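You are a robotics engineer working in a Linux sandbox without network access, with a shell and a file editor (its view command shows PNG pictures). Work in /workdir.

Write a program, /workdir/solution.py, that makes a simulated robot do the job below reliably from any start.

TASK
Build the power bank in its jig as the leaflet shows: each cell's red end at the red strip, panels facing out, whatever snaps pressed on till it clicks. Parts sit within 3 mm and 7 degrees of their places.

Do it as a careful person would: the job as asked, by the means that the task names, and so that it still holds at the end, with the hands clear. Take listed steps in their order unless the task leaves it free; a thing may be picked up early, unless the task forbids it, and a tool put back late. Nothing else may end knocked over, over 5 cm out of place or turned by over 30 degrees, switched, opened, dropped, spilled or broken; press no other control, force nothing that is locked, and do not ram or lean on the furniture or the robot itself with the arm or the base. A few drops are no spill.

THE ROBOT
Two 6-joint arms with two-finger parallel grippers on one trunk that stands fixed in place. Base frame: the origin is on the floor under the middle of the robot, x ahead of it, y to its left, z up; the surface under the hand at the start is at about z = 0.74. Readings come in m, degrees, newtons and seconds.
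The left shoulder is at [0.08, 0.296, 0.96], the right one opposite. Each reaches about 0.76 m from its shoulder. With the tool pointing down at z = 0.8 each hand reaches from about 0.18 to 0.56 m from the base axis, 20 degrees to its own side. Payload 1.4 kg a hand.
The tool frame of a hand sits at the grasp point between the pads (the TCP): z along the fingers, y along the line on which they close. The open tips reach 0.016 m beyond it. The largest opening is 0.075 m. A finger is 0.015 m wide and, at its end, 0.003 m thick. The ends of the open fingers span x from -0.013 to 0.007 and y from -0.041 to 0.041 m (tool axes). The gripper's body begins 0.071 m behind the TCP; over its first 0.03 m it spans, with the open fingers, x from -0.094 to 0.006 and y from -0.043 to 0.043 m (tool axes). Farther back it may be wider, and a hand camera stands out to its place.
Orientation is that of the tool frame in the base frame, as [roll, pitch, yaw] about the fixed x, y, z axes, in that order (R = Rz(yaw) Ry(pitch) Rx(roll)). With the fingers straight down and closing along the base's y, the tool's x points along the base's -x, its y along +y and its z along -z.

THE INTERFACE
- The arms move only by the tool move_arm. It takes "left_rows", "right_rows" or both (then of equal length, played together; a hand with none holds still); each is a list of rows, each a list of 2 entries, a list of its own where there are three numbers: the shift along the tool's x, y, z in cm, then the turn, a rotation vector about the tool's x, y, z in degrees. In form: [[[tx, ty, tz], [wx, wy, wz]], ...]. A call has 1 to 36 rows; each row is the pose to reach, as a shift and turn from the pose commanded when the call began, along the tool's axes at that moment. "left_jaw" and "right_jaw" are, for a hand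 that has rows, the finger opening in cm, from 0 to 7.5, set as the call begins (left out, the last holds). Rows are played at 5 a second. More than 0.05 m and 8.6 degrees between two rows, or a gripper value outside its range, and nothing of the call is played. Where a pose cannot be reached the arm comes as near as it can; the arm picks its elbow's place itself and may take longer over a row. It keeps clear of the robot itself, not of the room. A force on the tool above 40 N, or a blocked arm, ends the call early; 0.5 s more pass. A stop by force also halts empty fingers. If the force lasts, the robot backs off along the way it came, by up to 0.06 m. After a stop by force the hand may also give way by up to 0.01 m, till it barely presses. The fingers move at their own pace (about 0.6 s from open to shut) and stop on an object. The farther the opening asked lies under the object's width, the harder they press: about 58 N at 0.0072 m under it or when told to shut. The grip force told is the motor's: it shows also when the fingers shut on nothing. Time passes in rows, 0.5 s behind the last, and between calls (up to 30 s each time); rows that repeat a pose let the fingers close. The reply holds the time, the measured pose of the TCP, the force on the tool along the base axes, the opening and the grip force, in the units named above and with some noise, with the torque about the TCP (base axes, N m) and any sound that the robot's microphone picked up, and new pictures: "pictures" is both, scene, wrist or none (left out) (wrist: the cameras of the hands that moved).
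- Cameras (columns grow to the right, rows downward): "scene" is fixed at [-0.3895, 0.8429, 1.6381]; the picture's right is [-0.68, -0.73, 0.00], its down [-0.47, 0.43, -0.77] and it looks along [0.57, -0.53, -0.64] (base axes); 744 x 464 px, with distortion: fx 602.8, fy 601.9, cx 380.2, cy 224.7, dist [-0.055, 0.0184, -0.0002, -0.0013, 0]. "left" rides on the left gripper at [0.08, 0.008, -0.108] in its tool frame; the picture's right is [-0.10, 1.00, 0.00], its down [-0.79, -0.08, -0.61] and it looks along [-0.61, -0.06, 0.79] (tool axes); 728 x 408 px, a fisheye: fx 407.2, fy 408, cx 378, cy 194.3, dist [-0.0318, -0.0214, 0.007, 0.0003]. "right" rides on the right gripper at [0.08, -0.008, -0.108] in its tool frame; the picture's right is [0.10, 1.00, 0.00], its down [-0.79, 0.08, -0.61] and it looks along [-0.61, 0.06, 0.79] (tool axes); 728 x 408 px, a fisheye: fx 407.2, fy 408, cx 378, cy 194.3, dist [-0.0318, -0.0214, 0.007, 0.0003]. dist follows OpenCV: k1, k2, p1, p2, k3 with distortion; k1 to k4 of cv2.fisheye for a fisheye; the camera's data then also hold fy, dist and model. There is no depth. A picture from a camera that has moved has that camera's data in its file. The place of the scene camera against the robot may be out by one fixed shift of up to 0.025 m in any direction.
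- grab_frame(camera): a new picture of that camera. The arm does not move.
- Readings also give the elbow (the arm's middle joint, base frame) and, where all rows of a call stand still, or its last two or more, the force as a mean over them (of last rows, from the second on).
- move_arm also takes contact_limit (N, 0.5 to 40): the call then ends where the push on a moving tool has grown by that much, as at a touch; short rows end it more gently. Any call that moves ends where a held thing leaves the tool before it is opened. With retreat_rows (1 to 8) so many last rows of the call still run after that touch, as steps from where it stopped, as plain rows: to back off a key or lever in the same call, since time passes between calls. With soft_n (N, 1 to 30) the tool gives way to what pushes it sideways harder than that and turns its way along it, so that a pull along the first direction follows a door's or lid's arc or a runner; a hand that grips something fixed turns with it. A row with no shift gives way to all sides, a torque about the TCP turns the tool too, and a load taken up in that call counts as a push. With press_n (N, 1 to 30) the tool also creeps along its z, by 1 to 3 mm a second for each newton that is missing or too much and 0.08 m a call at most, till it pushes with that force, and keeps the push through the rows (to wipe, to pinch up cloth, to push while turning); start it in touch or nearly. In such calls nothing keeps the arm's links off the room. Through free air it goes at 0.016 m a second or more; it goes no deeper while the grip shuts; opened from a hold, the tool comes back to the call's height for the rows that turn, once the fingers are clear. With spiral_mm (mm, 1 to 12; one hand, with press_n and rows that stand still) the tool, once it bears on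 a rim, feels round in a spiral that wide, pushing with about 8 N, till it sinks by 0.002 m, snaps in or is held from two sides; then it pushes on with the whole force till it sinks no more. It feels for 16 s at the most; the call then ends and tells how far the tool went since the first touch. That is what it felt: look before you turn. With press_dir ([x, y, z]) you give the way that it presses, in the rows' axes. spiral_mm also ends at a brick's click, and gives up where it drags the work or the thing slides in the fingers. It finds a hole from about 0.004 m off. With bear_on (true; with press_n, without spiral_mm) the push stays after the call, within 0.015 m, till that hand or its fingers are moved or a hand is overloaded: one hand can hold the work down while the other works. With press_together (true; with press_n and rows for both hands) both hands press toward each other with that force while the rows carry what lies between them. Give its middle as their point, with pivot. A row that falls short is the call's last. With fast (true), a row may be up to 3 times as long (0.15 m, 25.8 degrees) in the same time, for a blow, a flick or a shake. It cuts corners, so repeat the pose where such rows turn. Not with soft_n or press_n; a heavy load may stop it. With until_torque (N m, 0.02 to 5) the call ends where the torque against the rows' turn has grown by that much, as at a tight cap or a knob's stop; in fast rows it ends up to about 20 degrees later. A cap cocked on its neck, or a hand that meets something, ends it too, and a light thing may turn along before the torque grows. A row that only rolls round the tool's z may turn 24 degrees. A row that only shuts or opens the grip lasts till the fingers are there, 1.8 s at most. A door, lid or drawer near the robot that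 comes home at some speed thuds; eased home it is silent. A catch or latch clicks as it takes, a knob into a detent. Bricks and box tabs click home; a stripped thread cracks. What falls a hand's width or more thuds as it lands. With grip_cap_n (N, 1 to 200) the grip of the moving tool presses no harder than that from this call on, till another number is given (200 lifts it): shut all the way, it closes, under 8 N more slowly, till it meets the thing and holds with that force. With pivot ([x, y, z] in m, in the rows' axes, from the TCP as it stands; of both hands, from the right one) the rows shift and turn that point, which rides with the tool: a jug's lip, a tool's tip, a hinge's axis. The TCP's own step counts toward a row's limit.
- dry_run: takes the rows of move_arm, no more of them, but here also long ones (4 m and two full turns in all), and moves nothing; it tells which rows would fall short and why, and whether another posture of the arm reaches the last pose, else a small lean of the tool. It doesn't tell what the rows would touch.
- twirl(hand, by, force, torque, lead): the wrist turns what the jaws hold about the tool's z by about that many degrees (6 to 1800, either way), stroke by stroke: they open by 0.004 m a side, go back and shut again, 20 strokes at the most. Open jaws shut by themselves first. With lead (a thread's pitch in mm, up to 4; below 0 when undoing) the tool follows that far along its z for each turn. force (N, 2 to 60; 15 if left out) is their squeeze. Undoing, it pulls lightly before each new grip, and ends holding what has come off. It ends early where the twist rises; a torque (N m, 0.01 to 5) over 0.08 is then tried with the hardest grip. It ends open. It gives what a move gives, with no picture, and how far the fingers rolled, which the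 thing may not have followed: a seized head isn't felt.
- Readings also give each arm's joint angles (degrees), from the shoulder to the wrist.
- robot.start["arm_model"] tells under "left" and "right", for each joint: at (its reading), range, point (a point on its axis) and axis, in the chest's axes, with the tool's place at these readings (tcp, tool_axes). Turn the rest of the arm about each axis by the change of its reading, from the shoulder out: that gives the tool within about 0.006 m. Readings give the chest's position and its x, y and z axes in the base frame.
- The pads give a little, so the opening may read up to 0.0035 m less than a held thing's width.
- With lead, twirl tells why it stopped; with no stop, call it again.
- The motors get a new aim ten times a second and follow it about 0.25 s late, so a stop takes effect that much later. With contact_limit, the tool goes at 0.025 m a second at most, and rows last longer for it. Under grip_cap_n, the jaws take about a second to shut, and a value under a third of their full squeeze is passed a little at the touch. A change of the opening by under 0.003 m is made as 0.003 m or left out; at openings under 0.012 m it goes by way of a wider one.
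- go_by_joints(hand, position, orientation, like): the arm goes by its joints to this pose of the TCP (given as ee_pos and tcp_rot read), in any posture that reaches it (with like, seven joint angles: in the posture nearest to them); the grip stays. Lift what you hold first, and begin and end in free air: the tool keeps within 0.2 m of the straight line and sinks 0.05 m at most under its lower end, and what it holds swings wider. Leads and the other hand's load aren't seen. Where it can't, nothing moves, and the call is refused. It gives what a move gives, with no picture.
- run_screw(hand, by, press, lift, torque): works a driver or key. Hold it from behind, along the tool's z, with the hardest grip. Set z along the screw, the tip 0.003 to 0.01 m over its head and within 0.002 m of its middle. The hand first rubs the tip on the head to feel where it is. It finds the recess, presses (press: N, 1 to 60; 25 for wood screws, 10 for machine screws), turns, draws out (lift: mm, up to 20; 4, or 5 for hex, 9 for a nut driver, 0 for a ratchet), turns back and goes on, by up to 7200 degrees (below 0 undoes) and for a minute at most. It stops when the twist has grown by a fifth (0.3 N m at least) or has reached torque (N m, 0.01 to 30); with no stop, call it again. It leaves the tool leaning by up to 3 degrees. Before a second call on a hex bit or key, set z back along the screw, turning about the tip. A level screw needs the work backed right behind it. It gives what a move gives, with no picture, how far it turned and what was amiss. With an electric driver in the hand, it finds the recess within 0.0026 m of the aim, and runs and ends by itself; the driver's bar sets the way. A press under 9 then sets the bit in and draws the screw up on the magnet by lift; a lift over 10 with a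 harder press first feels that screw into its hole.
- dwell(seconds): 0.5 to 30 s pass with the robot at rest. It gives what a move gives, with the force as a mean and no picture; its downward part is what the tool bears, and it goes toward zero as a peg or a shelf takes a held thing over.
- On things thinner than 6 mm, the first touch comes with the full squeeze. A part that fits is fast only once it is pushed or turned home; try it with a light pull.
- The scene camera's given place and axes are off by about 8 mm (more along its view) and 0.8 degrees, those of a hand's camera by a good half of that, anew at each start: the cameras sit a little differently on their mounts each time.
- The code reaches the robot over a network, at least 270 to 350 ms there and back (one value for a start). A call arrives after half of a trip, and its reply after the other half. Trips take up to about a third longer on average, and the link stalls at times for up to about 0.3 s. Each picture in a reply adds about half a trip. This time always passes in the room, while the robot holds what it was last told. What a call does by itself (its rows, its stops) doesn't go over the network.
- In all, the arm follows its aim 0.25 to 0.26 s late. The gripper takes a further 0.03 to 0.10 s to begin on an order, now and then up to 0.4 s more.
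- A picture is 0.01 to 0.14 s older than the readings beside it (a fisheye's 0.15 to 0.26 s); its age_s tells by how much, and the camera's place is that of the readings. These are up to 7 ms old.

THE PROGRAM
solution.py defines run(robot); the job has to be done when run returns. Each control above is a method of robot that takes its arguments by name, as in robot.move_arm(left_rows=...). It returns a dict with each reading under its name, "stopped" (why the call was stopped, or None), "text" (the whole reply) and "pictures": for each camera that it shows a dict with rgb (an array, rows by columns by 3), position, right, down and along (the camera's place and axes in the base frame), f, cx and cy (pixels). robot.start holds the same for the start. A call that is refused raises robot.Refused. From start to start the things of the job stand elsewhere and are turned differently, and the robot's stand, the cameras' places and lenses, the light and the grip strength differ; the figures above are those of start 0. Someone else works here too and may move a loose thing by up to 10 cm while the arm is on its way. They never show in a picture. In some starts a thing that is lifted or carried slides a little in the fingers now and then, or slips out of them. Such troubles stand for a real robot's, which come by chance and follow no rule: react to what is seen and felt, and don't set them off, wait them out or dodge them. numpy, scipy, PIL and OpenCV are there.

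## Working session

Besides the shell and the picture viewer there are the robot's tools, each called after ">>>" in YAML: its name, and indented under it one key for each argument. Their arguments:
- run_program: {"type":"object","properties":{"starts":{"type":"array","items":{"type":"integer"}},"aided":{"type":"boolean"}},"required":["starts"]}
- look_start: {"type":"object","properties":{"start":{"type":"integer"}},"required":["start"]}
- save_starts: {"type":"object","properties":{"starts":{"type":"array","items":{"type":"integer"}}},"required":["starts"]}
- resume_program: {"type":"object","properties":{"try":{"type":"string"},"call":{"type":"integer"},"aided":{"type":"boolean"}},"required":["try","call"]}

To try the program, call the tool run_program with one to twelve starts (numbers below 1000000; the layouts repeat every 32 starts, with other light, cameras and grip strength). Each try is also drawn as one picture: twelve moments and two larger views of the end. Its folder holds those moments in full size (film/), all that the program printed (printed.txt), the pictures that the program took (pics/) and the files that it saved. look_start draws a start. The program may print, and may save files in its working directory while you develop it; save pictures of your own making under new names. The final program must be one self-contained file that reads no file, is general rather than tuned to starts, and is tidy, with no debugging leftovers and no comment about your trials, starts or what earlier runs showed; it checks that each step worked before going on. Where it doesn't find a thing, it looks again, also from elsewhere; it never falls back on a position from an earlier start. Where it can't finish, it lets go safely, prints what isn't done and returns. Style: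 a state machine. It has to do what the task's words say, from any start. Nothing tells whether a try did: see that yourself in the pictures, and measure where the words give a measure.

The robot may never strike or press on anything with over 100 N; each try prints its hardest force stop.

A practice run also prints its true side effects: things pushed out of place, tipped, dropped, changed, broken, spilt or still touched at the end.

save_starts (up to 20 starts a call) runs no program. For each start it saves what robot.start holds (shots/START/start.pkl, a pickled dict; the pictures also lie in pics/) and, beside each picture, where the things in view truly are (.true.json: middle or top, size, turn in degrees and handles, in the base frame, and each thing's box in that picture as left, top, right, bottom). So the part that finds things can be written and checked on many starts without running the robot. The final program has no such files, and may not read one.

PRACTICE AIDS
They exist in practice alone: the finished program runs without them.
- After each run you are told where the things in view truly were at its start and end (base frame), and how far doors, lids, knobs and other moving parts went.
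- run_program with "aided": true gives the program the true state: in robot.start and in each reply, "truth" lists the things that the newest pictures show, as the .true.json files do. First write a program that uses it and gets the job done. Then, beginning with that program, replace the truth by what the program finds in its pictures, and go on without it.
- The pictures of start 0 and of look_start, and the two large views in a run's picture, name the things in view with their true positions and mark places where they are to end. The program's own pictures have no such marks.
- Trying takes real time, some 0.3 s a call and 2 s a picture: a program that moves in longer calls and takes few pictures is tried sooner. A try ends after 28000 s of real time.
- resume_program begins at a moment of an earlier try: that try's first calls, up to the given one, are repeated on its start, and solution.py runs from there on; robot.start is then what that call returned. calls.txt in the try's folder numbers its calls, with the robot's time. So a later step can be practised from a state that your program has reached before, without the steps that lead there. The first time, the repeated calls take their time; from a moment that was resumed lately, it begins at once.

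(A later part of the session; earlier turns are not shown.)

```bash
cd /workdir; cat src/j_plan.py src/k_rig.py
```

```text
# ---------------------------------------------------------------- choosing a hand and a grasp

def hand_surface():
    """Points on the shut hand in the tool's axes, and the way each moves along y as the hand opens."""
    points, sides = [], []
    for z in np.array([16, 13, 10, 6, 2, -4, -11, -18, -25, -33, -43, -53, -66]) * MM:
        back = np.interp(-z, np.r_[-FINGER_BACK[:, 2], 0.07], np.r_[FINGER_BACK[:, 0], -0.06])
        thickness = np.interp(-z, np.r_[-TIP, -FINGER_OUTER[:, 2]], np.r_[2.6 * MM, FINGER_OUTER[:, 1]])
        for x in np.linspace(back, 6.8 * MM, 4):
            points += [(x, side * y, z) for side in BOTH for y in (0, thickness)]
            sides += [-1, -1, 1, 1]
    body = [(x, y, z) for x in np.linspace(-94, 6, 5) for y in np.linspace(-46, 46, 5) for z in (-71, -101)]
    camera = [(80 + x, y, -108 + z) for x in (-18, 18) for y in (-26, 0, 26) for z in (-25, 8)]
    return np.vstack([points, np.array(body + camera) * MM]), np.r_[sides, np.zeros(len(body + camera))]


HAND_POINTS, HAND_SIDES = hand_surface()
HAND_CORNERS = HAND_POINTS[ConvexHull(HAND_POINTS[:, ::2]).vertices]
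CHEST = Body(Shape([(-200, 120, -420, 420, 800, 1100, BLACK)], step=200), np.eye(4))
ROOMY = 8 * MM
LEAST_LEEWAY = 2.5 * DEG
DETOUR = 3.0


def hand_points(T, opening):
    """The hand's surface for one pose or an array of them."""
    local = HAND_POINTS + np.multiply.outer(opening, np.outer(HAND_SIDES / 2, Y))
    return local @ np.swapaxes(T[..., :3, :3], -1, -2) + T[..., None, :3, 3]


def clearance(points, bodies):
    """For each set of points, how near it comes to the table or to any of the bodies, up to ROOMY."""
    gaps = np.minimum(points[..., 2].min(1) - TABLE_Z, ROOMY)
    first, last = points.min((0, 1), initial=np.inf), points.max((0, 1), initial=-np.inf)
    for body in bodies:
        corners = apply(body.pose, body.shape.corners)
        low, high = corners.min(0) - ROOMY, corners.max(0) + ROOMY
        if (last > low).all() and (first < high).all():
            sets, near = np.nonzero(((points > low) & (points < high)).all(2))
            np.minimum.at(gaps, sets, body.distance(points[sets, near]))
    return gaps


def reach_costs(arm, T):
    room = arm.leeway(T)
    return np.where(room > LEAST_LEEWAY, np.maximum(0, 1 - room / (14 * DEG)) ** 2, np.inf)


def crowding(arm, T, openings, bodies, least, costs=0.0):
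    """The cost of each pose of the hand for its nearness to the joints' limits and to other things."""
    costs = costs + reach_costs(arm, T)
    usable = np.flatnonzero(np.isfinite(costs))
    gaps = clearance(hand_points(T[usable], openings[usable]), [*bodies, CHEST])
    costs[usable] += np.where(gaps > least, (np.maximum(0, least + 4 * MM - gaps) / (3 * MM)) ** 2, np.inf)
    return costs


def rolled(T, angle):
    """Tool poses leant sideways about their pads."""
    pads, axes = T[:, :3, 3] + T[:, :3, :3] @ PAD, unit(np.cross(T[:, :3, 1], Z))
    R, leant = Rotation.from_rotvec(axes * angle).as_matrix(), T.copy()
    leant[:, :3, :3] = R @ T[:, :3, :3]
    leant[:, :3, 3] = pads - leant[:, :3, :3] @ PAD
    return leant


def pick_costs(arm, kind, T, bodies, wanted):
    """For each wanted grasp of a part lying at T: the least cost, and the tool's pose and opening that give it."""
    grasps, part = kind.grasps, Body(kind.shape, T)
    costs, poses, openings = np.full(len(wanted), np.inf), grasps.poses.copy(), grasps.widths.copy()
    for roll in sorted(np.arange(-kind.roll, kind.roll + 1, 5), key=abs):
        for (play, price), stance in product(((14 * MM, 0), (8 * MM, 0.4), (4 * MM, 1.5)), kind.stances(T)):
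            straight, price = stance @ grasps.poses, price + (roll / 18) ** 2
            chosen = np.flatnonzero(wanted & (straight[:, 2, 2] < -0.55) & (costs > price))
            tool, opening = rolled(straight[chosen], roll * DEG), grasps.widths[chosen] + play
            cost = crowding(arm, tool, opening, [*bodies, part], 0.3 * MM, price)
            cost += reach_costs(arm, shift(z=25 * MM) @ tool)
            better = cost < costs[chosen]
            costs[chosen[better]], poses[chosen[better]] = cost[better], tool[better]
            openings[chosen[better]] = opening[better]
    return costs + grasps.costs, poses, openings


def put_costs(arm, grasps, widths, goal, bodies, drop):
    """For each grasp, the cost of bringing the part to the goal and letting it go a little above it."""
    tool = shift(z=drop) @ goal @ grasps
    steep = np.where(tool[:, 2, 2] < -0.55, (1 + tool[:, 2, 2]) * 3, np.inf)
    return crowding(arm, tool, widths + 1 * MM, bodies, -0.6 * MM, steep) + reach_costs(arm, shift(z=25 * MM) @ tool)


def eased(T):
    """Tool poses, turned back about their pads where they lean a little more than the table allows."""
    pitch = np.arctan2(-T[..., 2, 0], -T[..., 2, 2]).ravel()
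    back = np.clip(pitch - pitch.clip(-32 * DEG, 38 * DEG), -15 * DEG, 15 * DEG)
    turns = np.tile(np.eye(4), (len(back), 1, 1))
    turns[:, :3, :3] = Rotation.from_rotvec(np.outer(back, Y)).as_matrix()
    return T @ shift(*PAD) @ turns.reshape(T.shape) @ shift(*-PAD)


def table_costs(arm, T):
    """A rough cost of tool poses that take a part from the bare table."""
    lowest = (T[..., 2, :3] @ HAND_CORNERS.T).min(-1) + T[..., 2, 3]
    usable = (lowest > TABLE_Z + 0.5 * MM) & (T[..., 2, 2] < -0.55) & (abs(T[..., 2, 1]) < 0.1)
    return np.where(usable, reach_costs(arm, T), np.inf)


class Carry:
    """One pick and put: by which arm, with which grasp, and where the part is to go."""

    def __init__(self, cost=np.inf, arm=None, index=0, pick=None, opening=0.0, goal=None, final=True):
        self.cost, self.arm, self.index, self.pick, self.opening = cost, arm, index, pick, opening
        self.goal, self.final = goal, final


def cheapest(carries):
    return min(carries, key=lambda carry: carry.cost, default=Carry())


class Planner:
    """Finds the easiest way to bring a part to its seat, by way of the table where one grasp won't do."""

    def __init__(self, scene, part, seat):
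        self.scene, self.part, self.kind, self.arms = scene, part, part.kind, scene.survey.arms
        self.bodies = scene.bodies(part) + [scene.leaflet] * bool(scene.leaflet)
        self.goals = [scene.housing.pose @ seat @ twin for twin in self.kind.twins]
        self.seating = {arm: self.costs_to(arm, self.goals, self.kind.guides.home) for arm in self.arms}

    def costs_to(self, arm, goals, drop):
        grasps = self.kind.grasps
        return np.array([put_costs(arm, grasps.poses, grasps.widths, goal, self.bodies, drop) for goal in goals])

    def picks(self, arm, T, wanted):
        """As pick_costs, with a price on the grasps that are like one that has failed."""
        costs, poses, openings = pick_costs(arm, self.kind, T, self.bodies, wanted)
        grasps = self.kind.grasps.poses
        for index in [index for other, index in self.part.shunned if other is arm]:
            costs += 2.5 * np.exp(-4 * ((grasps - grasps[index]) ** 2).sum((1, 2)))
        return costs, poses, openings

    def direct(self, T, arms):
        """The best carry from the pose T straight to the seat."""
        carries = []
        for arm in arms:
            picks, poses, openings = self.picks(arm, T, np.isfinite(self.seating[arm]).any(0))
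            costs = self.seating[arm] + picks
            goal, index = np.unravel_index(costs.argmin(), costs.shape)
            carries.append(Carry(costs.min(), arm, index, poses[index], openings[index], self.goals[goal]))
        return cheapest(carries)

    def free_spots(self, count=8):
        """Places on the bare table, spread out and with as much room round them as there is."""
        spots = np.array([(x, y, TABLE_Z + 4 * MM) for x in np.arange(0.22, 0.56, 0.015) for y in np.arange(-0.5, 0.56, 0.015)])
        room = np.min([body.distance(spots) for body in self.bodies], 0) - norm(self.kind.shape.bounds[1, :2])
        merits, chosen = np.minimum(room, 0.05) - 0.03 * abs(spots[:, 1]) - 0.05 * abs(spots[:, 0] - 0.33), []
        merits[room < 0] -= 0.02
        for _ in range(count):
            chosen.append(spots[merits.argmax()])
            merits[np.linalg.norm(spots - chosen[-1], axis=1) < 0.07] = -np.inf
        return chosen

    def stopovers(self, rests):
        """Poses in which the part could rest on the table."""
        kind, poses = self.kind, []
        for x, y, _ in self.free_spots():
            for rest, yaw in product(rests, np.arange(0, 360, 20) * DEG):
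                T = pose(rot(Z * yaw), (x, y, TABLE_Z + kind.half_height(rest))) @ rest
                if min(body.distance(apply(T, kind.shape.points[::3])).min() for body in self.bodies) > 8 * MM:
                    poses.append(T)
        return np.array(poses)

    def detour(self, T, arms):
        """The best carry to a place on the table from which the seat can be reached."""
        grasps, stops = self.kind.grasps, self.stopovers(self.kind.rests if self.kind.stands else ())
        if not len(stops):
            return Carry()
        takes = stops[:, None] @ grasps.poses
        puts = eased(takes)
        take = {arm: table_costs(arm, takes) + grasps.costs for arm in self.arms}
        put = {arm: table_costs(arm, puts) for arm in self.arms}
        onward = {arm: self.seating[arm].min(0) for arm in self.arms}
        for _ in range(2):
            worth = np.min([(take[arm] + onward[arm]).min(1) for arm in self.arms], 0)[:, None] + DETOUR
            onward = {arm: np.minimum(onward[arm], (put[arm] + worth).min(0)) for arm in self.arms}
        carries = []
        for arm in arms:
            picks, poses, openings = self.picks(arm, T, np.isfinite(put[arm] + worth).any(0))
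            costs = put[arm] + worth + picks
            stop, index = np.unravel_index(np.argsort(costs, None)[:600], costs.shape)
            costs = crowding(arm, puts[stop, index], grasps.widths[index] + 8 * MM, self.bodies, 0, costs[stop, index])
            stop, index = stop[costs.argmin()], index[costs.argmin()]
            goal = puts[stop, index] @ inv(grasps.poses[index])
            goal[2, 3] = TABLE_Z + self.kind.half_height(goal)
            carries.append(Carry(costs.min(), arm, index, poses[index], openings[index], goal, False))
        return cheapest(carries)

    def aside(self, arm):
        """A place on the table for the part as it is held, if there is one."""
        stops = self.stopovers([pose(arm.held[:3, :3])])
        if len(stops):
            costs = crowding(arm, stops @ arm.grasp, np.full(len(stops), arm.opening + 8 * MM), self.bodies, -4 * MM)
            if np.isfinite(costs.min()):
                return stops[costs.argmin()]

    def plan(self, T, arms):
        carry = self.direct(T, arms)
        return carry if carry.cost < DETOUR + 1 else cheapest([carry, self.detour(T, arms)])


def vantage(scene, arms, point, distance=0.11):
    """An arm and a pose of its tool from which its camera looks at a point."""
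    turns = list(product(range(-90, 91, 15), range(-20, 51, 10)))
    poses = np.array([pose(pointing(*angles), point) @ shift(0.3 * distance, 0, -distance) for angles in turns])
    costs = np.array([(yaw / 90) ** 2 + ((pitch - 10) / 25) ** 2 for yaw, pitch in turns])
    bodies = [scene.leaflet] * bool(scene.leaflet)
    costs = np.array([crowding(arm, poses, np.full(len(poses), WIDE), bodies, 4 * MM, costs) +
                      3 * max(0, -arm.side * point[1]) for arm in arms])
    arm, index = np.unravel_index(costs.argmin(), costs.shape)
    return (arms[arm], poses[index]) if np.isfinite(costs.min()) else (None, None)


def fingertips_on(arm, point):
    """A pose, near the present one, in which the shut fingertips touch a point; and the place of the touch on the tool."""
    poses = np.array([pose(pointing(yaw, pitch)) for yaw in range(-120, 121, 10) for pitch in range(0, 41, 5)])
    tips = np.array([HAND_POINTS[(HAND_POINTS @ T[2, :3]).argmin()] * [1, 0, 1] if T[2, 2] > -0.999 else TIP * Z for T in poses])
    poses[:, :3, 3] = point - np.einsum("nij,nj->ni", poses[:, :3, :3], tips)
    change = ((poses - arm.pose)[:, :3, :3] ** 2).sum((1, 2))
    best = (reach_costs(arm, poses) + 5 * (1 + poses[:, 2, 2]) + 0.3 * change).argmin()
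    return poses[best], tips[best]


# ---------------------------------------------------------------- moving the arms

PRESSES = (20, 27, 33)      # newtons, one after the other till the click


class Halted(Exception):
    """A move ended early."""


def between(A, B, count):
    """Poses along the straight way from A to B, ending with B."""
    turning = rotvec(A[:3, :3].T @ B[:3, :3])
    return [pose(A[:3, :3] @ rot(turning * s), A[:3, 3] + s * (B[:3, 3] - A[:3, 3])) for s in np.arange(1, count + 1) / count]


def strides(A, B, step):
    """How many rows the way from A to B takes."""
    twist = to_twist(inv(A) @ B)
    return int(max(norm(twist[:3]) / step, norm(twist[3:]) / (7 * DEG))) + 1


class Rig:
    """The robot's controls, in terms of paths of joint angles."""

    def __init__(self, robot):
        self.robot, self.arms, self.clicks = robot, [Arm(hand, robot.start) for hand in SIDE], 0

    def call(self, control, **arguments):
        try:
            reply = getattr(self.robot, control)(**arguments)
        except self.robot.Refused as reason:
            raise Halted(reason) from None
        for arm in self.arms:
            arm.read(reply)
        self.clicks += any(word in str(reply.get("heard")) for word in ("click", "snap"))
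        return reply

    def jump(self, arm, q):
        """Goes by the joints; afterwards the commanded pose is known exactly."""
        T = arm.base @ chain(q)[0]
        angles = Rotation.from_matrix(T[:3, :3]).as_euler("xyz", degrees=True)
        self.call("go_by_joints", hand=arm.hand, position=T[:3, 3].tolist(), orientation=angles.tolist(),
                  like=(np.insert(q, 2, 0) / DEG).tolist())
        arm.aim, arm.adrift = q, False

    def play(self, arm, path, jaw=None, look=False):
        """Moves through the joint angles of a path; with look, gives the hand's picture at its end."""
        steps = [arm.aim]
        for q in np.clip(path, JOINT_LOW, JOINT_HIGH):
            count = max(strides(chain(steps[-1])[0], chain(q)[0], 0.04), int(np.abs(q - steps[-1]).max() / (10 * DEG)) + 1)
            steps += list(np.linspace(steps[-1], q, count + 1)[1:])
        options = {} if jaw is None else {arm.hand + "_jaw": 100 * min(max(jaw, 0.0), WIDE)}
        for first in range(1, len(steps), 36):
            origin, part = inv(chain(arm.aim)[0]), steps[first:first + 36]
            twists = [to_twist(origin @ chain(q)[0]) for q in part]
            options[arm.hand + "_rows"] = [[(t[:3] * 100).tolist(), (t[3:] / DEG).tolist()] for t in twists]
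            reply = self.call("move_arm", pictures="wrist" if look and first + 36 >= len(steps) else "none", **options)
            options, arm.aim = {}, part[-1]
            if reply["stopped"] or any("out of reach" in key for key in reply):
                arm.aim, arm.adrift = arm.q, True
                raise Halted(reply["stopped"] or "a pose is out of reach")
        return View(arm, reply["pictures"][arm.hand]).mask_fingers() if look else None

    def look(self, arm):
        return self.play(arm, [arm.aim], look=True)

    def grip(self, arm, jaw):
        self.play(arm, [arm.aim], jaw)

    def relax(self, arm):
        """Takes all strain out of the arm, so that it stays where it is when it lets go."""
        self.play(arm, [arm.q])

    def line(self, arm, T, step=0.02):
        """The path straight from the commanded pose to T."""
        start = arm.pose_at(arm.aim)
        return [arm.joints_for(A) for A in between(start, T, strides(start, T, step))]

    def raised(self, arm, q, floor):
        """Joint angles at which the hand and what it holds are lifted clear of the floor."""
        T = arm.pose_at(q)
        lowest = hand_points(T, arm.opening)[:, 2].min()
        if arm.holding:
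            lowest = min(lowest, apply(T @ inv(arm.grasp), arm.holding.shape.corners)[:, 2].min())
        return arm.joints_for(shift(z=floor - lowest) @ T).clip(JOINT_LOW, JOINT_HIGH) if lowest < floor else q

    def route(self, arm, T, floor):
        """The path that rises clear of the floor, crosses over by the joints and comes down to T."""
        end = arm.joints_for(T)
        up, over = self.raised(arm, arm.aim, floor), self.raised(arm, end, floor)
        across = np.linspace(up, over, strides(chain(up)[0], chain(over)[0], 0.03) + 1)[1:]
        down = between(arm.pose_at(over), T, strides(arm.pose_at(over), T, 0.015))
        return (self.line(arm, arm.pose_at(up)) + [self.raised(arm, q, floor) for q in across] +
                [arm.joints_for(A) for A in down])

    def settle(self, arm, T, point, across, upright, tries, step=3 * MM):
        """Goes straight to T, then makes up for friction till a point of the tool is within the given distances."""
        path = self.line(arm, shift(*arm.bias) @ T, step)
        for _ in range(tries):
            self.play(arm, path)
            miss = apply(T, point) - apply(arm.pose, point)
            arm.bias = (arm.bias + 0.8 * miss).clip(-8 * MM, 8 * MM)
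            if (np.abs(miss) < [across, across, upright]).all():
                break
            path = [arm.joints_for(shift(*arm.bias) @ T)]
        return miss

    def hop(self, arm, T, top, bottom):
        """Lifts the command to a height over T, moves it across, and lowers it gently to another height."""
        start, T = arm.pose_at(arm.aim), shift(*arm.bias[:2]) @ T
        lift = T[2, 3] + top - start[2, 3]
        poses = [shift(z=lift * s) @ start for s in (0.6, 1, 1)] if lift > 5 * MM else []
        poses += [shift(z=z) @ T for z in np.linspace(top, bottom, int((top - bottom) / (3 * MM)) + 2)]
        self.play(arm, [arm.joints_for(A) for A in poses])

    def press(self, arm, point):
        """Presses down with a point of the tool, harder each time; gives whether something clicked."""
        rest, point, clicks = arm.q, apply(arm.pose, point), self.clicks
        for force in PRESSES:
            strain = arm.torques(rest, -force * Z, point) / STIFFNESS
            try:
                self.play(arm, [rest + s * strain for s in (0.25, 0.45, 0.6, 0.75, 0.88, 1, 1, 1, 0.7, 0.4, 0.2, 0.1)])
            except Halted:
                break
            if self.clicks > clicks:
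                break
        return self.clicks > clicks


class Hunch:
    """Where a seat may truly lie against where it was seen (x, y, z, turn), from the heights at which the part has landed."""

    def __init__(self, kind, ray, blur):
        self.kind, self.rng = kind, np.random.default_rng(0)
        draws = self.rng.normal(size=(5000, 5)) * self.rng.choice([1, 2.2], (5000, 1), p=[0.75, 0.25])
        self.offsets = draws[:, :4] * [blur, blur, 0.7 * MM, 0.2 * DEG] + draws[:, 4:] * np.r_[ray * 1.3 * MM, 0]
        self.weights = np.full(len(draws), 1 / len(draws))

    def fits(self, landings, softness=0.1 * MM):
        """For each landing and each offset, the chance that the part goes in."""
        miss = np.abs(landings[..., None, :] - self.offsets)
        room = self.kind.guides.play - miss[..., :2] - miss[..., 3:] * self.kind.size[1::-1] / 2
        return (0.5 + 0.5 * np.tanh(room / (2 * softness))).prod(-1)

    def best(self):
        trials = np.vstack([self.rng.choice(self.offsets, 80, p=self.weights), self.weights @ self.offsets])
        return trials[(self.fits(trials, 0.3 * MM) @ self.weights).argmax()]

    def weigh(self, likelihood):
        self.weights = self.weights * likelihood / (self.weights @ likelihood)

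    def landed(self, landing):
        """Learns from a landing; gives the chance that the part is in its guides."""
        guides, fits, height = self.kind.guides, self.fits(landing), landing[2] - self.offsets[:, 2]
        inside = np.exp(-0.5 * (np.maximum(height - max(guides.home, guides.ledge - 4 * MM), 0) / (0.6 * MM)) ** 2)
        hung = np.exp(-0.5 * ((height - height.clip(guides.ledge, guides.entry)) / (0.6 * MM)) ** 2)
        hit, miss = (fits + 0.01) * inside, (1.05 - fits) * hung + 0.002
        chance = self.weights @ hit / (self.weights @ (hit + miss))
        self.weigh(hit + miss)
        return chance

    def refused(self, landing):
        """Learns that the part did not snap where it had landed."""
        self.weigh(1.1 - self.fits(landing))
```

```bash
cd /workdir; cat src/m_job.py; cat ex/late.py; cat off.py show.py trace.py tail.py build.py
```

```text
# ---------------------------------------------------------------- the job

# Where each hand looks from: x, distance from the middle line, z, turn outward, lean, opening.
LOOKOUTS = [(0.27, 0.39, 0.97, 24, -5, WIDE), (0.24, 0.26, 0.95, -10, -20, 0.045), (0.36, 0.18, 0.97, -10, -3, 0),
            (0.44, 0.18, 0.93, -3, 25, 0), (0.40, 0.50, 0.95, -20, 8, 0)]
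SEARCH_GRID = [np.array([x, y, TABLE_Z]) for x in (0.27, 0.44, 0.61) for y in np.arange(-0.54, 0.64, 0.195)]
MOST_SETBACKS = 10          # with any one part
HOPS = 5                    # between two looks at the seat


def lookout(arm, x, y, z, yaw, pitch):
    return pose(pointing(yaw * arm.side, pitch), (x, y * arm.side, z))


def parking(arm):
    return lookout(arm, 0.22, 0.52, 0.97, 35, 0)


def hover(T, height):
    """A pose from which the hand comes straight down on T, or along its fingers where it leans sideways."""
    return shift(*unit(Z - T[2, 1] * T[:3, 1]) * height) @ T


class Job:
    """The state machine: each state is a method that gives the next one."""

    def __init__(self, robot):
        self.rig, self.kinds = Rig(robot), kinds_in_order()
        self.scene = Scene(self.rig.arms)
        self.todo = [(kind, seat) for kind in self.kinds.values() for seat in kind.seats]
        self.active = self.part = self.carry = self.last_seen = None
        self.frame = self.goal = self.hunch = None
        self.setbacks = self.rounds = 0

    def run(self, state):
        while state:
            try:
                state = state()
            except Halted:
                state = self.setback(self.recover)

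    # ------------------------------------------------------------ helpers

    @property
    def kind(self):
        return self.todo[0][0]

    @property
    def seat(self):
        return self.todo[0][1]

    @property
    def arm(self):
        return self.carry.arm

    @property
    def floor(self):
        """The height above which the hands may move freely."""
        held = [arm.holding for arm in self.rig.arms]
        tops = [apply(body.pose, body.shape.corners)[:, 2].max() for body in self.scene.bodies() if body not in held]
        return max(tops + [TABLE_Z + 45 * MM]) + 15 * MM

    def setback(self, state):
        """Goes on with that state, unless too much has gone wrong with this part."""
        self.setbacks += 1
        if self.setbacks <= MOST_SETBACKS:
            return state
        return self.give_up if self.setbacks <= MOST_SETBACKS + 3 else self.report

    def planner(self, part):
        return Planner(self.scene, part, self.seat)

    def shun(self):
        """Makes the present grasp less likely to be chosen again."""
        self.part.shunned.append((self.arm, self.carry.index))

    def lose(self):
        """Forgets a part that is not where it was thought to be."""
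        self.last_seen = self.part.place
        self.scene.parts.remove(self.part)
        self.part = None
        return self.setback(self.search)

    def travel(self, arm, T, jaw=None, look=False, margin=0.0):
        """Takes one hand to T, over all things, while the other keeps out of its way."""
        if self.active not in (None, arm):
            self.park()
        self.active, arm.bias = arm, np.zeros(3)
        if arm.adrift:
            self.rig.play(arm, self.rig.line(arm, arm.pose_at(self.rig.raised(arm, arm.aim, self.floor)), 0.01))
            self.rig.jump(arm, arm.aim)
        path = self.rig.route(arm, T, self.floor + margin)
        return self.rig.play(arm, path + path[-1:] * 2, jaw, look)

    def park(self):
        if self.active:
            self.travel(self.active, parking(self.active), margin=0.03)
        self.active = None

    def look_at(self, point, distance=0.11):
        """A picture of that point, if a hand can get there."""
        arm, T = vantage(self.scene, self.rig.arms, point, distance)
        if arm:
            view = self.travel(arm, T, WIDE, True)
            self.scene.sight_fixtures(view)
            return view

    def gripping(self, arm):
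        """Whether the fingers are as far apart as the grasp should keep them."""
        width = self.kind.grasps.widths[self.carry.index]
        return abs(arm.opening - (width - 1.0 * MM)) < 1.2 * MM + 0.05 * width

    def measure(self, view):
        """Fits the held part and the housing to one picture; gives whether the housing showed."""
        arm, part, scene = view.arm, self.part, self.scene
        part.pose = arm.held
        prior, others = inv(arm.grasp @ arm.mount), scene.around(view, part)
        fit = fit_shape(view, part.shape, prior, arm.grasp_cov, view.up, others)
        if fit.score < 0.5:
            slid = fit_shape(view, part.shape, prior, carried(spread([5, 0.5, 5], [1, 10, 1]), arm.grasp), view.up, others)
            fit = slid if slid.merit > fit.merit + 0.1 else fit
        if fit.score > 0.15:
            arm.grasp = inv(arm.mount @ fit.T)
        part.pose = arm.held
        frame = scene.sight(view, scene.housing)
        if frame is not None:
            self.frame = frame
        return frame is not None

    def tool_at(self, offset=(0, 0, 0, 0)):
        """The tool's pose that holds the part in its seat, moved by an offset (x, y, z, turn) in the housing's axes."""
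        seat = shift(*self.goal[:3, 3] + offset[:3]) @ turn(Z, offset[3]) @ pose(self.goal[:3, :3])
        return self.frame @ seat @ self.arm.grasp

    def landing(self):
        """By how much the foot of the held part is off its seat (x, y, z, turn), in the housing's axes."""
        held, foot = inv(self.frame) @ self.arm.held, self.kind.shape.bounds[0] * Z
        return np.r_[apply(held, foot) - apply(self.goal, foot), wrap(heading(held) - heading(self.goal))]

    def let_go(self):
        """Opens the fingers as far as there is room, and lifts them clear."""
        rig, arm = self.rig, self.active
        rig.relax(arm)
        shut = arm.opening
        jaws = shut + np.array([12, 9, 6.5, 4.8, 3.6]) * MM
        room = clearance(hand_points(np.tile(arm.pose, (len(jaws), 1, 1)), jaws), self.scene.bodies(arm.holding))
        jaw = jaws[(room >= min(room[-1] - 0.1 * MM, 1.5 * MM)).argmax()]
        for extra in 0, 3 * MM:
            rig.grip(arm, jaw + extra)
            if arm.opening > shut + 2 * MM:
                break
        arm.holding = None
        rig.play(arm, rig.line(arm, hover(arm.pose, 22 * MM), 5 * MM))

    def note_released(self, T):
        self.part.pose, self.part.cov = T, spread(2, 4)
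        self.part.pin(self.arm, self.arm.q)

    # ------------------------------------------------------------ states

    def overview(self):
        """Both hands look over the table; their cameras are gauged on the fingers, and all things are found."""
        rig, scene, views = self.rig, self.scene, []
        for arm in sorted(rig.arms, key=lambda arm: -abs(arm.pose[1, 3])):
            rig.jump(arm, arm.joints_for(parking(arm)))
        for arm in rig.arms:
            own = []
            for *spot, jaw in LOOKOUTS:
                path = rig.line(arm, shift(x=-0.01 * self.setbacks) @ lookout(arm, *spot), 0.035)
                own.append(rig.play(arm, path + path[-1:] * 2, jaw, True))
                own[-1].hidden[:] = 0
            rig.play(arm, rig.line(arm, parking(arm), 0.035))
            arm.mount = find_mount(arm.hand, [(view, view.opening) for view in own[:2]])[0]
            arm.wood = wood_colour([view.mask_fingers() for view in own])
            views += own
        scene.find_housing(views)
        if not scene.housing:
            return self.setback(self.overview)
        scene.find_leaflet(views)
        scene.take_stock(views, self.kinds)
        return self.choose

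    def choose(self):
        """Picks the part, the hand and the grasp for the leaflet's next step."""
        if not self.todo:
            return self.finish
        planners, arms = [self.planner(part) for part in self.scene.loose(self.kind)], self.rig.arms
        if not planners:
            return self.setback(self.search)
        carries = [planner.direct(planner.part.pose, arms) for planner in planners]
        if cheapest(carries).cost > DETOUR + 1:
            carries = [planner.plan(planner.part.pose, arms) for planner in planners]
        self.carry = cheapest(carries)
        self.part = planners[carries.index(self.carry)].part
        return self.inspect if np.isfinite(self.carry.cost) else self.lose()

    def search(self):
        """Looks for a part of the next kind: where one was last seen, round that place, then all over the table."""
        scene, views = self.scene, []
        centre = scene.housing.place if self.last_seen is None else np.r_[self.last_seen[:2], TABLE_Z]
        near = [centre + 0.07 * way for way in (0 * X, -X, Y, X, -Y)] if self.last_seen is not None else []
        known = len(scene.loose(self.kind))
        for point in near + sorted(SEARCH_GRID, key=lambda point: norm(point - centre)):
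            view = self.look_at(point, 0.12 + 0.01 * (self.setbacks % 3))
            if view:
                views = views[-2:] + [view]
                scene.find(views, self.kind)
            if len(scene.loose(self.kind)) > known:
                scene.ground(scene.parts[-1])
                break
        return self.choose

    def inspect(self):
        """Looks at the part from just above, and plans the grasp anew on what it sees."""
        part, scene = self.part, self.scene
        for _ in range(3):
            arm, planned = self.arm, self.carry.pick
            view = self.travel(arm, hover(planned, 35 * MM + 0.25 * part.kind.size.max()), WIDE, True)
            scene.sight_fixtures(view)
            if not scene.reexamine(view, part):
                view = self.look_at(part.place)
                if not (view and scene.reexamine(view, part)):
                    return self.lose()
            for other in scene.parts:
                if other is not part and other.seat is None and other.distance(part.place) < 0.05:
                    scene.examine(view, other, 2)
            planner = self.planner(part)
            carry = planner.plan(part.pose, [arm])
            if carry.cost > self.carry.cost + 2:
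                carry = planner.plan(part.pose, self.rig.arms)
            if not np.isfinite(carry.cost):
                return self.setback(self.choose)
            self.carry, moved = carry, to_twist(inv(planned) @ carry.pick)
            if carry.arm is arm and norm(moved[:3]) < 0.025 and norm(moved[3:]) < 22 * DEG:
                break
        return self.take

    def take(self):
        """Comes down over the part, shuts the fingers, makes sure that they hold it, and lifts it."""
        rig, arm, part, carry = self.rig, self.arm, self.part, self.carry
        self.travel(arm, hover(carry.pick, 26 * MM), carry.opening)
        rig.settle(arm, hover(carry.pick, 14 * MM), PAD, 1 * MM, 2.5 * MM, 3, 4 * MM)
        rig.settle(arm, carry.pick, PAD, 0.8 * MM, 0.8 * MM, 5)
        miss = to_twist(inv(carry.pick) @ arm.pose)
        rig.grip(arm, 0)
        if not self.gripping(arm):
            rig.grip(arm, carry.opening)
            rig.play(arm, rig.line(arm, hover(arm.pose, 24 * MM), 5 * MM))
            self.shun()
            return self.setback(self.choose)
        arm.holding, part.anchor = part, None
        arm.grasp = part.kind.grasps.poses[carry.index] @ from_twist(miss * [1, 0, 1, 0, 1, 0])
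        arm.grasp_cov = carried(spread([2, 0.5, 1.2], [0.7, 1.5, 0.7]), arm.grasp)
        rig.play(arm, rig.line(arm, hover(arm.pose, 24 * MM), 4 * MM))
        self.frame, self.goal = self.scene.housing.pose, inv(self.scene.housing.pose) @ carry.goal
        self.hunch, self.rounds = None, 0
        return self.bring if carry.final else self.put_down

    def put_down(self):
        """Lays the part on the table, to take it another way."""
        arm = self.arm
        tool = self.carry.goal @ arm.grasp
        self.travel(arm, shift(z=14 * MM) @ tool)
        self.rig.hop(arm, tool, 11 * MM, -7 * MM)
        self.note_released(arm.held)
        self.let_go()
        self.setbacks += 0.5
        return self.choose

    def put_aside(self):
        """Gives up a grasp with which the part would not go in."""
        goal = self.planner(self.part).aside(self.arm) if self.kind.stands else None
        if goal is None:
            return self.bring if self.carry.final else self.put_down
        self.shun()
        self.carry.goal, self.carry.final = goal, False
        return self.put_down

    def bring(self):
        """Holds the part over its seat, and sees both in one picture."""
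        arm, entry = self.arm, self.kind.guides.entry
        seen = self.measure(self.travel(arm, self.tool_at((0, 0, entry + 14 * MM, 0)), look=True))
        if arm.empty:
            return self.setback(self.recover)
        if not seen:
            asides = np.array([self.tool_at((x, y, entry + 30 * MM, 0)) for x, y in ((0, -0.075), (0.04, -0.075), (0, 0.06))])
            asides = asides[np.isfinite(reach_costs(arm, asides))]
            if any(self.measure(self.travel(arm, aside, look=True)) for aside in asides) or len(asides):
                self.travel(arm, self.tool_at((0, 0, entry + 14 * MM, 0)))
        if not self.hunch:
            ray = unit(apply(inv(self.frame), (arm.pose @ arm.mount)[:3, 3]) - self.goal[:3, 3])
            self.hunch = Hunch(self.kind, ray, (0.5 if seen else 1.0) * MM)
        self.rig.settle(arm, self.tool_at((0, 0, entry + 5 * MM, 0)), inv(arm.grasp)[:3, 3], 0.8 * MM, 2.5 * MM, 3)
        self.measure(self.rig.look(arm))
        return self.insert

    def insert(self):
        """Sets the part down lightly where its seat most likely is, till it goes in; presses it on if it snaps."""
        rig, arm, guides, clicks = self.rig, self.arm, self.kind.guides, self.rig.clicks
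        bottom = min(guides.home - 2.5 * MM, guides.entry - 12 * MM)
        for _ in range(HOPS):
            offset = self.hunch.best() * [1, 1, 0, 1]
            rig.hop(arm, self.tool_at(offset), guides.entry + 7 * MM, bottom)
            landing = self.landing()
            chance = self.hunch.landed(landing)
            if guides.snap != "held" and chance > 0.8:
                if landing[2] > guides.home + 2 * MM:
                    rig.hop(arm, self.tool_at(offset), bottom, bottom - 5 * MM)
                return self.release
            if guides.snap == "held" and (chance > 0.3 or rig.clicks > clicks):
                if rig.clicks > clicks or rig.press(arm, apply(inv(arm.grasp), self.kind.shape.bounds[0] * Z)):
                    return self.release
                self.hunch.refused(landing)
                break
            arm.bias = arm.bias + 0.6 * self.frame[:3, :3] @ ((offset - landing)[:3] * [1, 1, 0])
        self.rounds += 1
        self.setbacks += 0.5
        return self.bring if self.rounds % 5 else self.setback(self.put_aside)

    def release(self):
        self.note_released(self.frame @ self.goal)
        self.let_go()
        return {"held": self.tick_off, "tapped": self.tap, "": self.check}[self.kind.guides.snap]

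    def tap(self):
        """Presses the part home with the shut fingertips."""
        rig, arm = self.rig, self.arm
        T, tip = fingertips_on(arm, apply(self.frame @ self.seat, self.kind.shape.bounds[1] * Z))
        self.travel(arm, shift(z=16 * MM) @ T, 0)
        rig.settle(arm, shift(z=7 * MM) @ T, tip, 0.8 * MM, 2.5 * MM, 3)
        rig.hop(arm, T, 4 * MM, -7 * MM)
        clicked = rig.press(arm, tip)
        rig.play(arm, rig.line(arm, shift(z=20 * MM) @ T, 8 * MM))
        return self.tick_off if clicked else self.check

    def check(self):
        """Looks whether the part lies in its seat."""
        part, scene = self.part, self.scene
        for distance in 0.0, 0.08:
            view = (self.look_at(part.place, distance) if distance else
                    self.travel(self.arm, hover(self.tool_at(), 50 * MM), WIDE, True))
            frame = scene.sight(view, scene.housing) if view else None
            if frame is None:
                continue
            part.pose, part.cov = frame @ self.goal, spread([1.5, 1.5, 3], 3)
            if scene.examine(view, part)[0] > 0.45:
                off = to_twist(inv(frame @ self.goal) @ part.pose)
                off[3:] -= 0 if part.kind.axle is None else part.kind.axle * (part.kind.axle @ off[3:])
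                if norm(off[:2]) < 2.5 * MM and abs(off[2]) < 3.5 * MM and norm(off[3:]) < 5 * DEG:
                    self.rounds += 1
                    return self.setback(self.tap) if self.kind.guides.snap and self.rounds < 3 else self.tick_off
        return self.setback(self.choose)

    def tick_off(self):
        self.scene.build_in(self.part, self.seat)
        self.todo.pop(0)
        self.part = self.last_seen = None
        self.setbacks = 0
        return self.choose

    def recover(self):
        """Sorts things out after a move that ended early."""
        arm = self.active
        if not self.scene.housing:
            return self.overview
        if not (arm and arm.holding):
            if self.part and self.carry.arm:
                self.shun()
            return self.choose
        self.part.pose = arm.held
        self.rig.play(arm, [arm.aim] * 4)
        if arm.empty:
            arm.holding = None
            return self.lose()
        self.rounds += 1
        return self.put_aside if self.rounds > 1 else self.bring if self.carry.final else self.put_down

    def give_up(self):
        """Lays down what the hand holds, and takes the hands away."""
        arm = self.active
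        if arm and arm.holding:
            goal = self.planner(self.part).aside(arm)
            if goal is not None:
                self.travel(arm, shift(z=14 * MM) @ goal @ arm.grasp)
                self.rig.hop(arm, goal @ arm.grasp, 11 * MM, -7 * MM)
            self.let_go()
        return self.finish

    def finish(self):
        self.park()
        return self.report

    def report(self):
        if self.todo:
            print("Not done:", ", ".join(kind.name for kind, _ in self.todo))
        else:
            print("The power bank is built.")


def run(robot):
    job = Job(robot)
    job.run(job.overview)
def _setup(job):
    job.todo=job.todo[8:]
# experiment: look at the truth after each press, and accept a part that lies low without a click
_pr=Rig.press
def _press(s,arm,point):
    r=_pr(s,arm,point); j=_Dev.job
    if arm.holding:
        s.look(arm); _say('  after press',_true(j.part))
        if not r and j.rounds>=2: _say('  ACCEPT without click'); return True
    return r
Rig.press=_press
_rl=Job.release
def release(j):
    if j.kind.name.endswith('panel'):
        r=j.rig.press(j.arm,apply(inv(j.arm.grasp),j.kind.shape.bounds[0]*Z))
    _rl(j); return j.check if j.kind.guides.snap!='held' else j.peek
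Job.release=release
def peek(j):
    j.travel(j.arm, hover(j.tool_at(), 50 * MM), WIDE, True); _say('  peek',_true(j.part)); return j.tick_off
Job.peek=peek
# offline access to a run's states and pictures
import sys,glob,pickle,json,os,time
from show import picfiles
_src=''.join(open(f).read() for f in sorted(glob.glob('/workdir/src/*.py')))
open('/tmp/_all.py','w').write(_src); exec(compile(_src,'/tmp/_all.py','exec'),globals())
_t=open('/workdir/tail.py').read(); exec(_t[:_t.index('#TRACE')],globals())
from dev import overlay
from functools import lru_cache
@lru_cache(8)
def log(run): 
    L=pickle.load(open(f'/workdir/runs/{run}/log.pkl','rb'))
    try: off=int(open(f'/workdir/runs/{run}/off.txt').read())
    except Exception: off=0
    return {n+1+off:l for n,l in enumerate(L)},picfiles(run)[0]
def state(run,call,name=''):
    F=[f for f in sorted(glob.glob(f'/workdir/runs/{run}/st/*{name}.pkl'),key=lambda f:(os.path.basename(f)[:4],os.path.getmtime(f))) if int(os.path.basename(f)[:4])<=call]
    return _load(F[-1])
def view_of(job,run,call):
    L,P=log(run); r=L[call][2]; (h,p),=r['pictures'].items()
    for a in job.rig.arms: a.read(r)
    arm=[a for a in job.rig.arms if a.hand==h][0]
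    _Dev.truth=r.get('truth') or []
    return View(arm,{**p,'rgb':cv2.imread(P[call])[...,::-1]}).mask_fingers()
def draw(view,items,s=3,crop=True,gain=1.3,pad=25):
    return overlay(view,[visible_edges(view,sh,T,view.up,ot).pixels for sh,T,ot in items],s,crop,gain,pad=pad)
def save(ims,path='/workdir/v/a.png',cols=3):
    H=max(i.shape[0] for i in ims); rows=[np.hstack([np.pad(i,((0,H-i.shape[0]),(0,4),(0,0))) for i in ims[k:k+cols]]) for k in range(0,len(ims),cols)]
    W=max(r.shape[1] for r in rows); cv2.imwrite(path,np.vstack([np.pad(r,((0,4),(0,W-r.shape[1]),(0,0))) for r in rows]))
V=_v; U=_U; true=_true; Dev=_Dev
import sys,cv2,numpy as np,glob,pickle,os
from mont import mont
def picfiles(run):
    """call number -> file"""
    L=pickle.load(open(f'/workdir/runs/{run}/log.pkl','rb')); F=sorted(f for f in glob.glob(f'/workdir/runs/{run}/pics/*.png') if not os.path.basename(f).startswith('000'))
    off=0
    try: off=int(open(f'/workdir/runs/{run}/off.txt').read())
    except Exception: pass
    C=[n+1+off for n,(_,_,r) in enumerate(L) for c in r['pictures']]
    return dict(zip(C,F[-len(C):])),len(C),len(F)
if __name__=='__main__':
    ims=[]; crop=(100,660,40,408); s=1.0; cols=3
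    for a in sys.argv[1:]:
        if a.startswith('crop='): crop=eval(a[5:]); continue
        if a.startswith('s='): s=float(a[2:]); continue
        if a.startswith('cols='): cols=int(a[5:]); continue
        run,calls=a.split(':'); P,n,m=picfiles(run)
        if n!=m: print('mismatch',n,m)
        for c in calls.split(','):
            k=min(P,key=lambda k:abs(k-int(c))); im=cv2.imread(P[k])[::-1,::-1][crop[2]:crop[3],crop[0]:crop[1]]
            im=cv2.resize(im,None,fx=s,fy=s,interpolation=cv2.INTER_CUBIC); cv2.putText(im,f'{run[4:]}:{k}',(4,14),0,.5,(255,255,255),1); ims.append(im)
    while len(ims)%cols and len(ims)>cols: ims.append(ims[0]*0)
    cv2.imwrite('/workdir/v/a.png',np.vstack([np.hstack(ims[i:i+cols]) for i in range(0,len(ims),cols)]))
def _report(job,name,nxt,dt):
    c=job.carry; nx=nxt and nxt.__name__
    if name=='overview': _say('overview',_v(job.scene.housing.place*1e3),'trays',len(job.scene.trays),'missing',[k.name for k in job.kinds.values() if job.scene.missing(k)],f'{dt:.0f}s')
    elif name in('choose','inspect') and nx in('inspect','take'):
        G=job.part.kind.grasps.poses[c.index]
        _say(name.upper() if name=='choose' else name,job.part.kind.name,c.arm.hand,f'cost {c.cost:.1f}','final' if c.final else 'DETOUR','roll',round(np.arcsin(c.pick[2,1])/DEG),'pitch',round(np.arcsin(-c.pick[2,0])/DEG),'at',_v(G[:3,3]*1e3,0),'open',_v(c.opening*1e3),_true(job.part) if name=='inspect' else f"t={_Dev.last['t']:.0f}",f'{dt:.0f}s')
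    elif name=='tick_off': _say('DONE',len(job.todo),'left')
    elif (name,nx) not in (('take','bring'),('take','put_down'),('put_down','choose'),('bring','insert'),('insert','release'),('release','tap'),('release','check'),('release','tick_off'),('tap','tick_off'),('check','tick_off'),('choose','finish'),('finish','report'),('report',None)):
        _say('** %s -> %s'%(name,nx),'setbacks',job.setbacks,_true(job.part) if job.part else '')
_wrap(Rig,'settle',lambda s,r,arm,T,*a,**k:_say('  settle',_v(r*1e3),'bias',_v(arm.bias*1e3)))
_wrap(Rig,'grip',lambda s,r,arm,jaw:_say('  grip',_v(jaw*1e3),'->',_v(arm.opening*1e3),'F',_Dev.last[arm.hand+'_gripper_force']))
_wrap(Rig,'press',lambda s,r,arm,point:_say('  press',r,_v(_Dev.job.landing()*_U[[0,1,2,3]]) if arm.holding else ''))
_wrap(Hunch,'landed',lambda s,r,l:_say('  hop',_v(l*_U[:4]),f'p={r:.2f} mean',_v(s.weights@s.offsets*_U[:4]),'F',_Dev.last[_Dev.job.arm.hand+'_contact_force']))
_ex=Scene.examine
def _examine(s,view,part,mm=1.0):
    T=part.pose; r=_ex(s,view,part,mm); j=_Dev.job; by=_sys._getframe(1).f_code.co_name
    if by in('reexamine','check'): _say('  '+by,_v(r,2),'d',_v(to_twist(inv(T)@part.pose)*_U),_true(part) if by=='check' else '')
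    return r
Scene.examine=_examine
_fs=fit_shape
def fit_shape(picture,shape,prior,cov,*a,**k):
    f=_fs(picture,shape,prior,cov,*a,**k); j=_Dev.job
    if j and j.carry and _sys._getframe(1).f_code.co_name in('measure','sight'):
        _say('    fit','housing' if shape is j.scene.housing.shape else 'part' if j.part and shape is j.part.shape else 'tray',f'{f.score:.2f} n{f.count} d',_v(to_twist(inv(prior)@f.T)*_U))
    return f
_wrap(Job,'measure',lambda j,r,view:_say('  measure',r,_v(j.landing()*_U[:4]),_true(j.part)))
_hi=Halted.__init__
def _halted(s,*a): _hi(s,*a); _say('** HALTED',str(a[0])[:150])
Halted.__init__=_halted
for _n in 'overview choose search inspect take put_down put_aside bring insert release tap check tick_off recover give_up finish report'.split(): _state(_n)
def _setup(job):
    if _STOP: job.todo=job.todo[:_STOP]


# ================= development shim
import pickle as _pk, time as _time, os as _os, io as _io, sys as _sys
np.set_printoptions(precision=3, suppress=True, linewidth=170)
_U=np.r_[[1e3]*3,[1/DEG]*3]
_KNOWN=('ee_pos','tcp_rot','contact_force','ft_torque','width','gripper_force','joint angles','elbow','mean force','chest','joints allow','stops so far')
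_TN={'lid':'power bank lid','bar':'yellow cell bar','cell':'green cell','red strip':'red contact strip','black strip':'black contact strip','port panel':'orange port panel','circuit board':'green circuit board','lamp panel':'white lamp panel','display':'charge display','button':'red lamp button'}
class _Dev:
    n=0; log=None; lines=[]; truth=[]; job=None; last=None
def _say(*a):
    _Dev.lines.append(f'[{_Dev.n}] '+' '.join(map(str,a)))
    with open('trace.txt','a') as f: f.write(_Dev.lines[-1]+'\n')
def _v(x,d=1): return ' '.join(f'{v:.{d}f}' for v in np.ravel(x))
class _Robot:
    def __init__(s,robot): s._r=robot; s.start=robot.start; s.Refused=robot.Refused; _Dev.log=[]
    def __getattr__(s,name):
        def f(**k):
            r=getattr(s._r,name)(**k); _Dev.n+=1; _Dev.last=r; r['wall']=_time.time()
            _Dev.log.append((name,k,{**r,'pictures':{c:{a:b for a,b in p.items() if a!='rgb'} for c,p in (r.get('pictures') or {}).items()}}))
            if r.get('truth'): _Dev.truth=r['truth']
            x=[l for l in r['text'].split('\n') if not l.startswith('t:') and not any(w in l.split(':')[0] for w in _KNOWN) and 'picture' not in l and l.strip()]
            if x: _say('   !!',' / '.join(x)[:300])
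            return r
        return f
class _P(_pk.Pickler):
    def persistent_id(s,o):
        if isinstance(o,_Robot): return ('robot',)
        if isinstance(o,Kind): return ('kind',o.name)
        if isinstance(o,type) and globals().get(o.__name__) is o and o.__module__==Job.__module__: return ('cls',o.__name__)
        if isinstance(o,View): return ('none',)
    def reducer_override(s,o):
        if type(o).__module__==Job.__module__ and not isinstance(o,type) and not callable(o): return (_os.path.basename.__call__ and __import__('copyreg').__newobj__ and __import__('copyreg')._reconstructor,(type(o),object,None),o.__dict__)
        return NotImplemented
class _UP(_pk.Unpickler):
    def persistent_load(s,p):
        return s.robot if p[0]=='robot' else s.kinds[p[1]] if p[0]=='kind' else globals()[p[1]] if p[0]=='cls' else None
def _dump(job,state):
    _os.makedirs('st',exist_ok=True)
    with open(f'st/{_Dev.n:04d}_{state}.pkl','wb') as f: _P(f).dump(job)
def _load(path,robot=None):
    u=_UP(open(path,'rb')); u.robot=robot; u.kinds=kinds_in_order(); return u.load()
def _true(part):
    c=[t for t in _Dev.truth if t['name']==_TN[part.kind.name]]
    if not c: return ''
    t=min(c,key=lambda t:norm(part.place-t['centre']))
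    return f"true {_v(np.array(t['centre'])*1e3,0)} y{t['yaw']:.0f} t{t['tilt']} (est {_v(part.place*1e3)})"
def _wrap(cls,name,after):
    old=getattr(cls,name,None)
    if old is None: return
    def new(self,*a,**k):
        r=old(self,*a,**k); after(self,r,*a,**k); return r
    new.__name__=name; setattr(cls,name,new)
def _state(name):
    old=getattr(Job,name)
    def new(self):
        _dump(self,name); t=_time.process_time(); r=old(self); _report(self,name,r,_time.process_time()-t); return r
    new.__name__=name; setattr(Job,name,new)
#TRACE
def run(robot):
    rb=_Robot(robot)
    try:
        if _RESUME:
            job=_load(_RESUME,rb); _Dev.n=int(_os.path.basename(_RESUME)[:4]); state=getattr(job,_os.path.basename(_RESUME)[5:-4])
        else:
            job=Job(rb); state=job.overview
        _Dev.job=job; _setup(job); job.run(state)
    finally:
        _pk.dump(_Dev.log,open('log.pkl','wb'))
import sys,glob
a=dict(x.split('=') for x in sys.argv[1:])
s=''.join(open(f).read() for f in sorted(glob.glob('/workdir/src/*.py')))
if 'final' not in a:
    r=a.get('resume'); r=r and glob.glob(f'/workdir/runs/{r}*.pkl')[0]
    s+=open('/workdir/tail.py').read().replace('#TRACE',f"_RESUME={r!r}; _STOP={a.get('stop',0)}\n"+open('/workdir/trace.py').read()+(open(a['extra']).read() if 'extra' in a else ''))
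    if r: print(r)
open('/workdir/solution.py','w').write(s); compile(s,'solution.py','exec')
```

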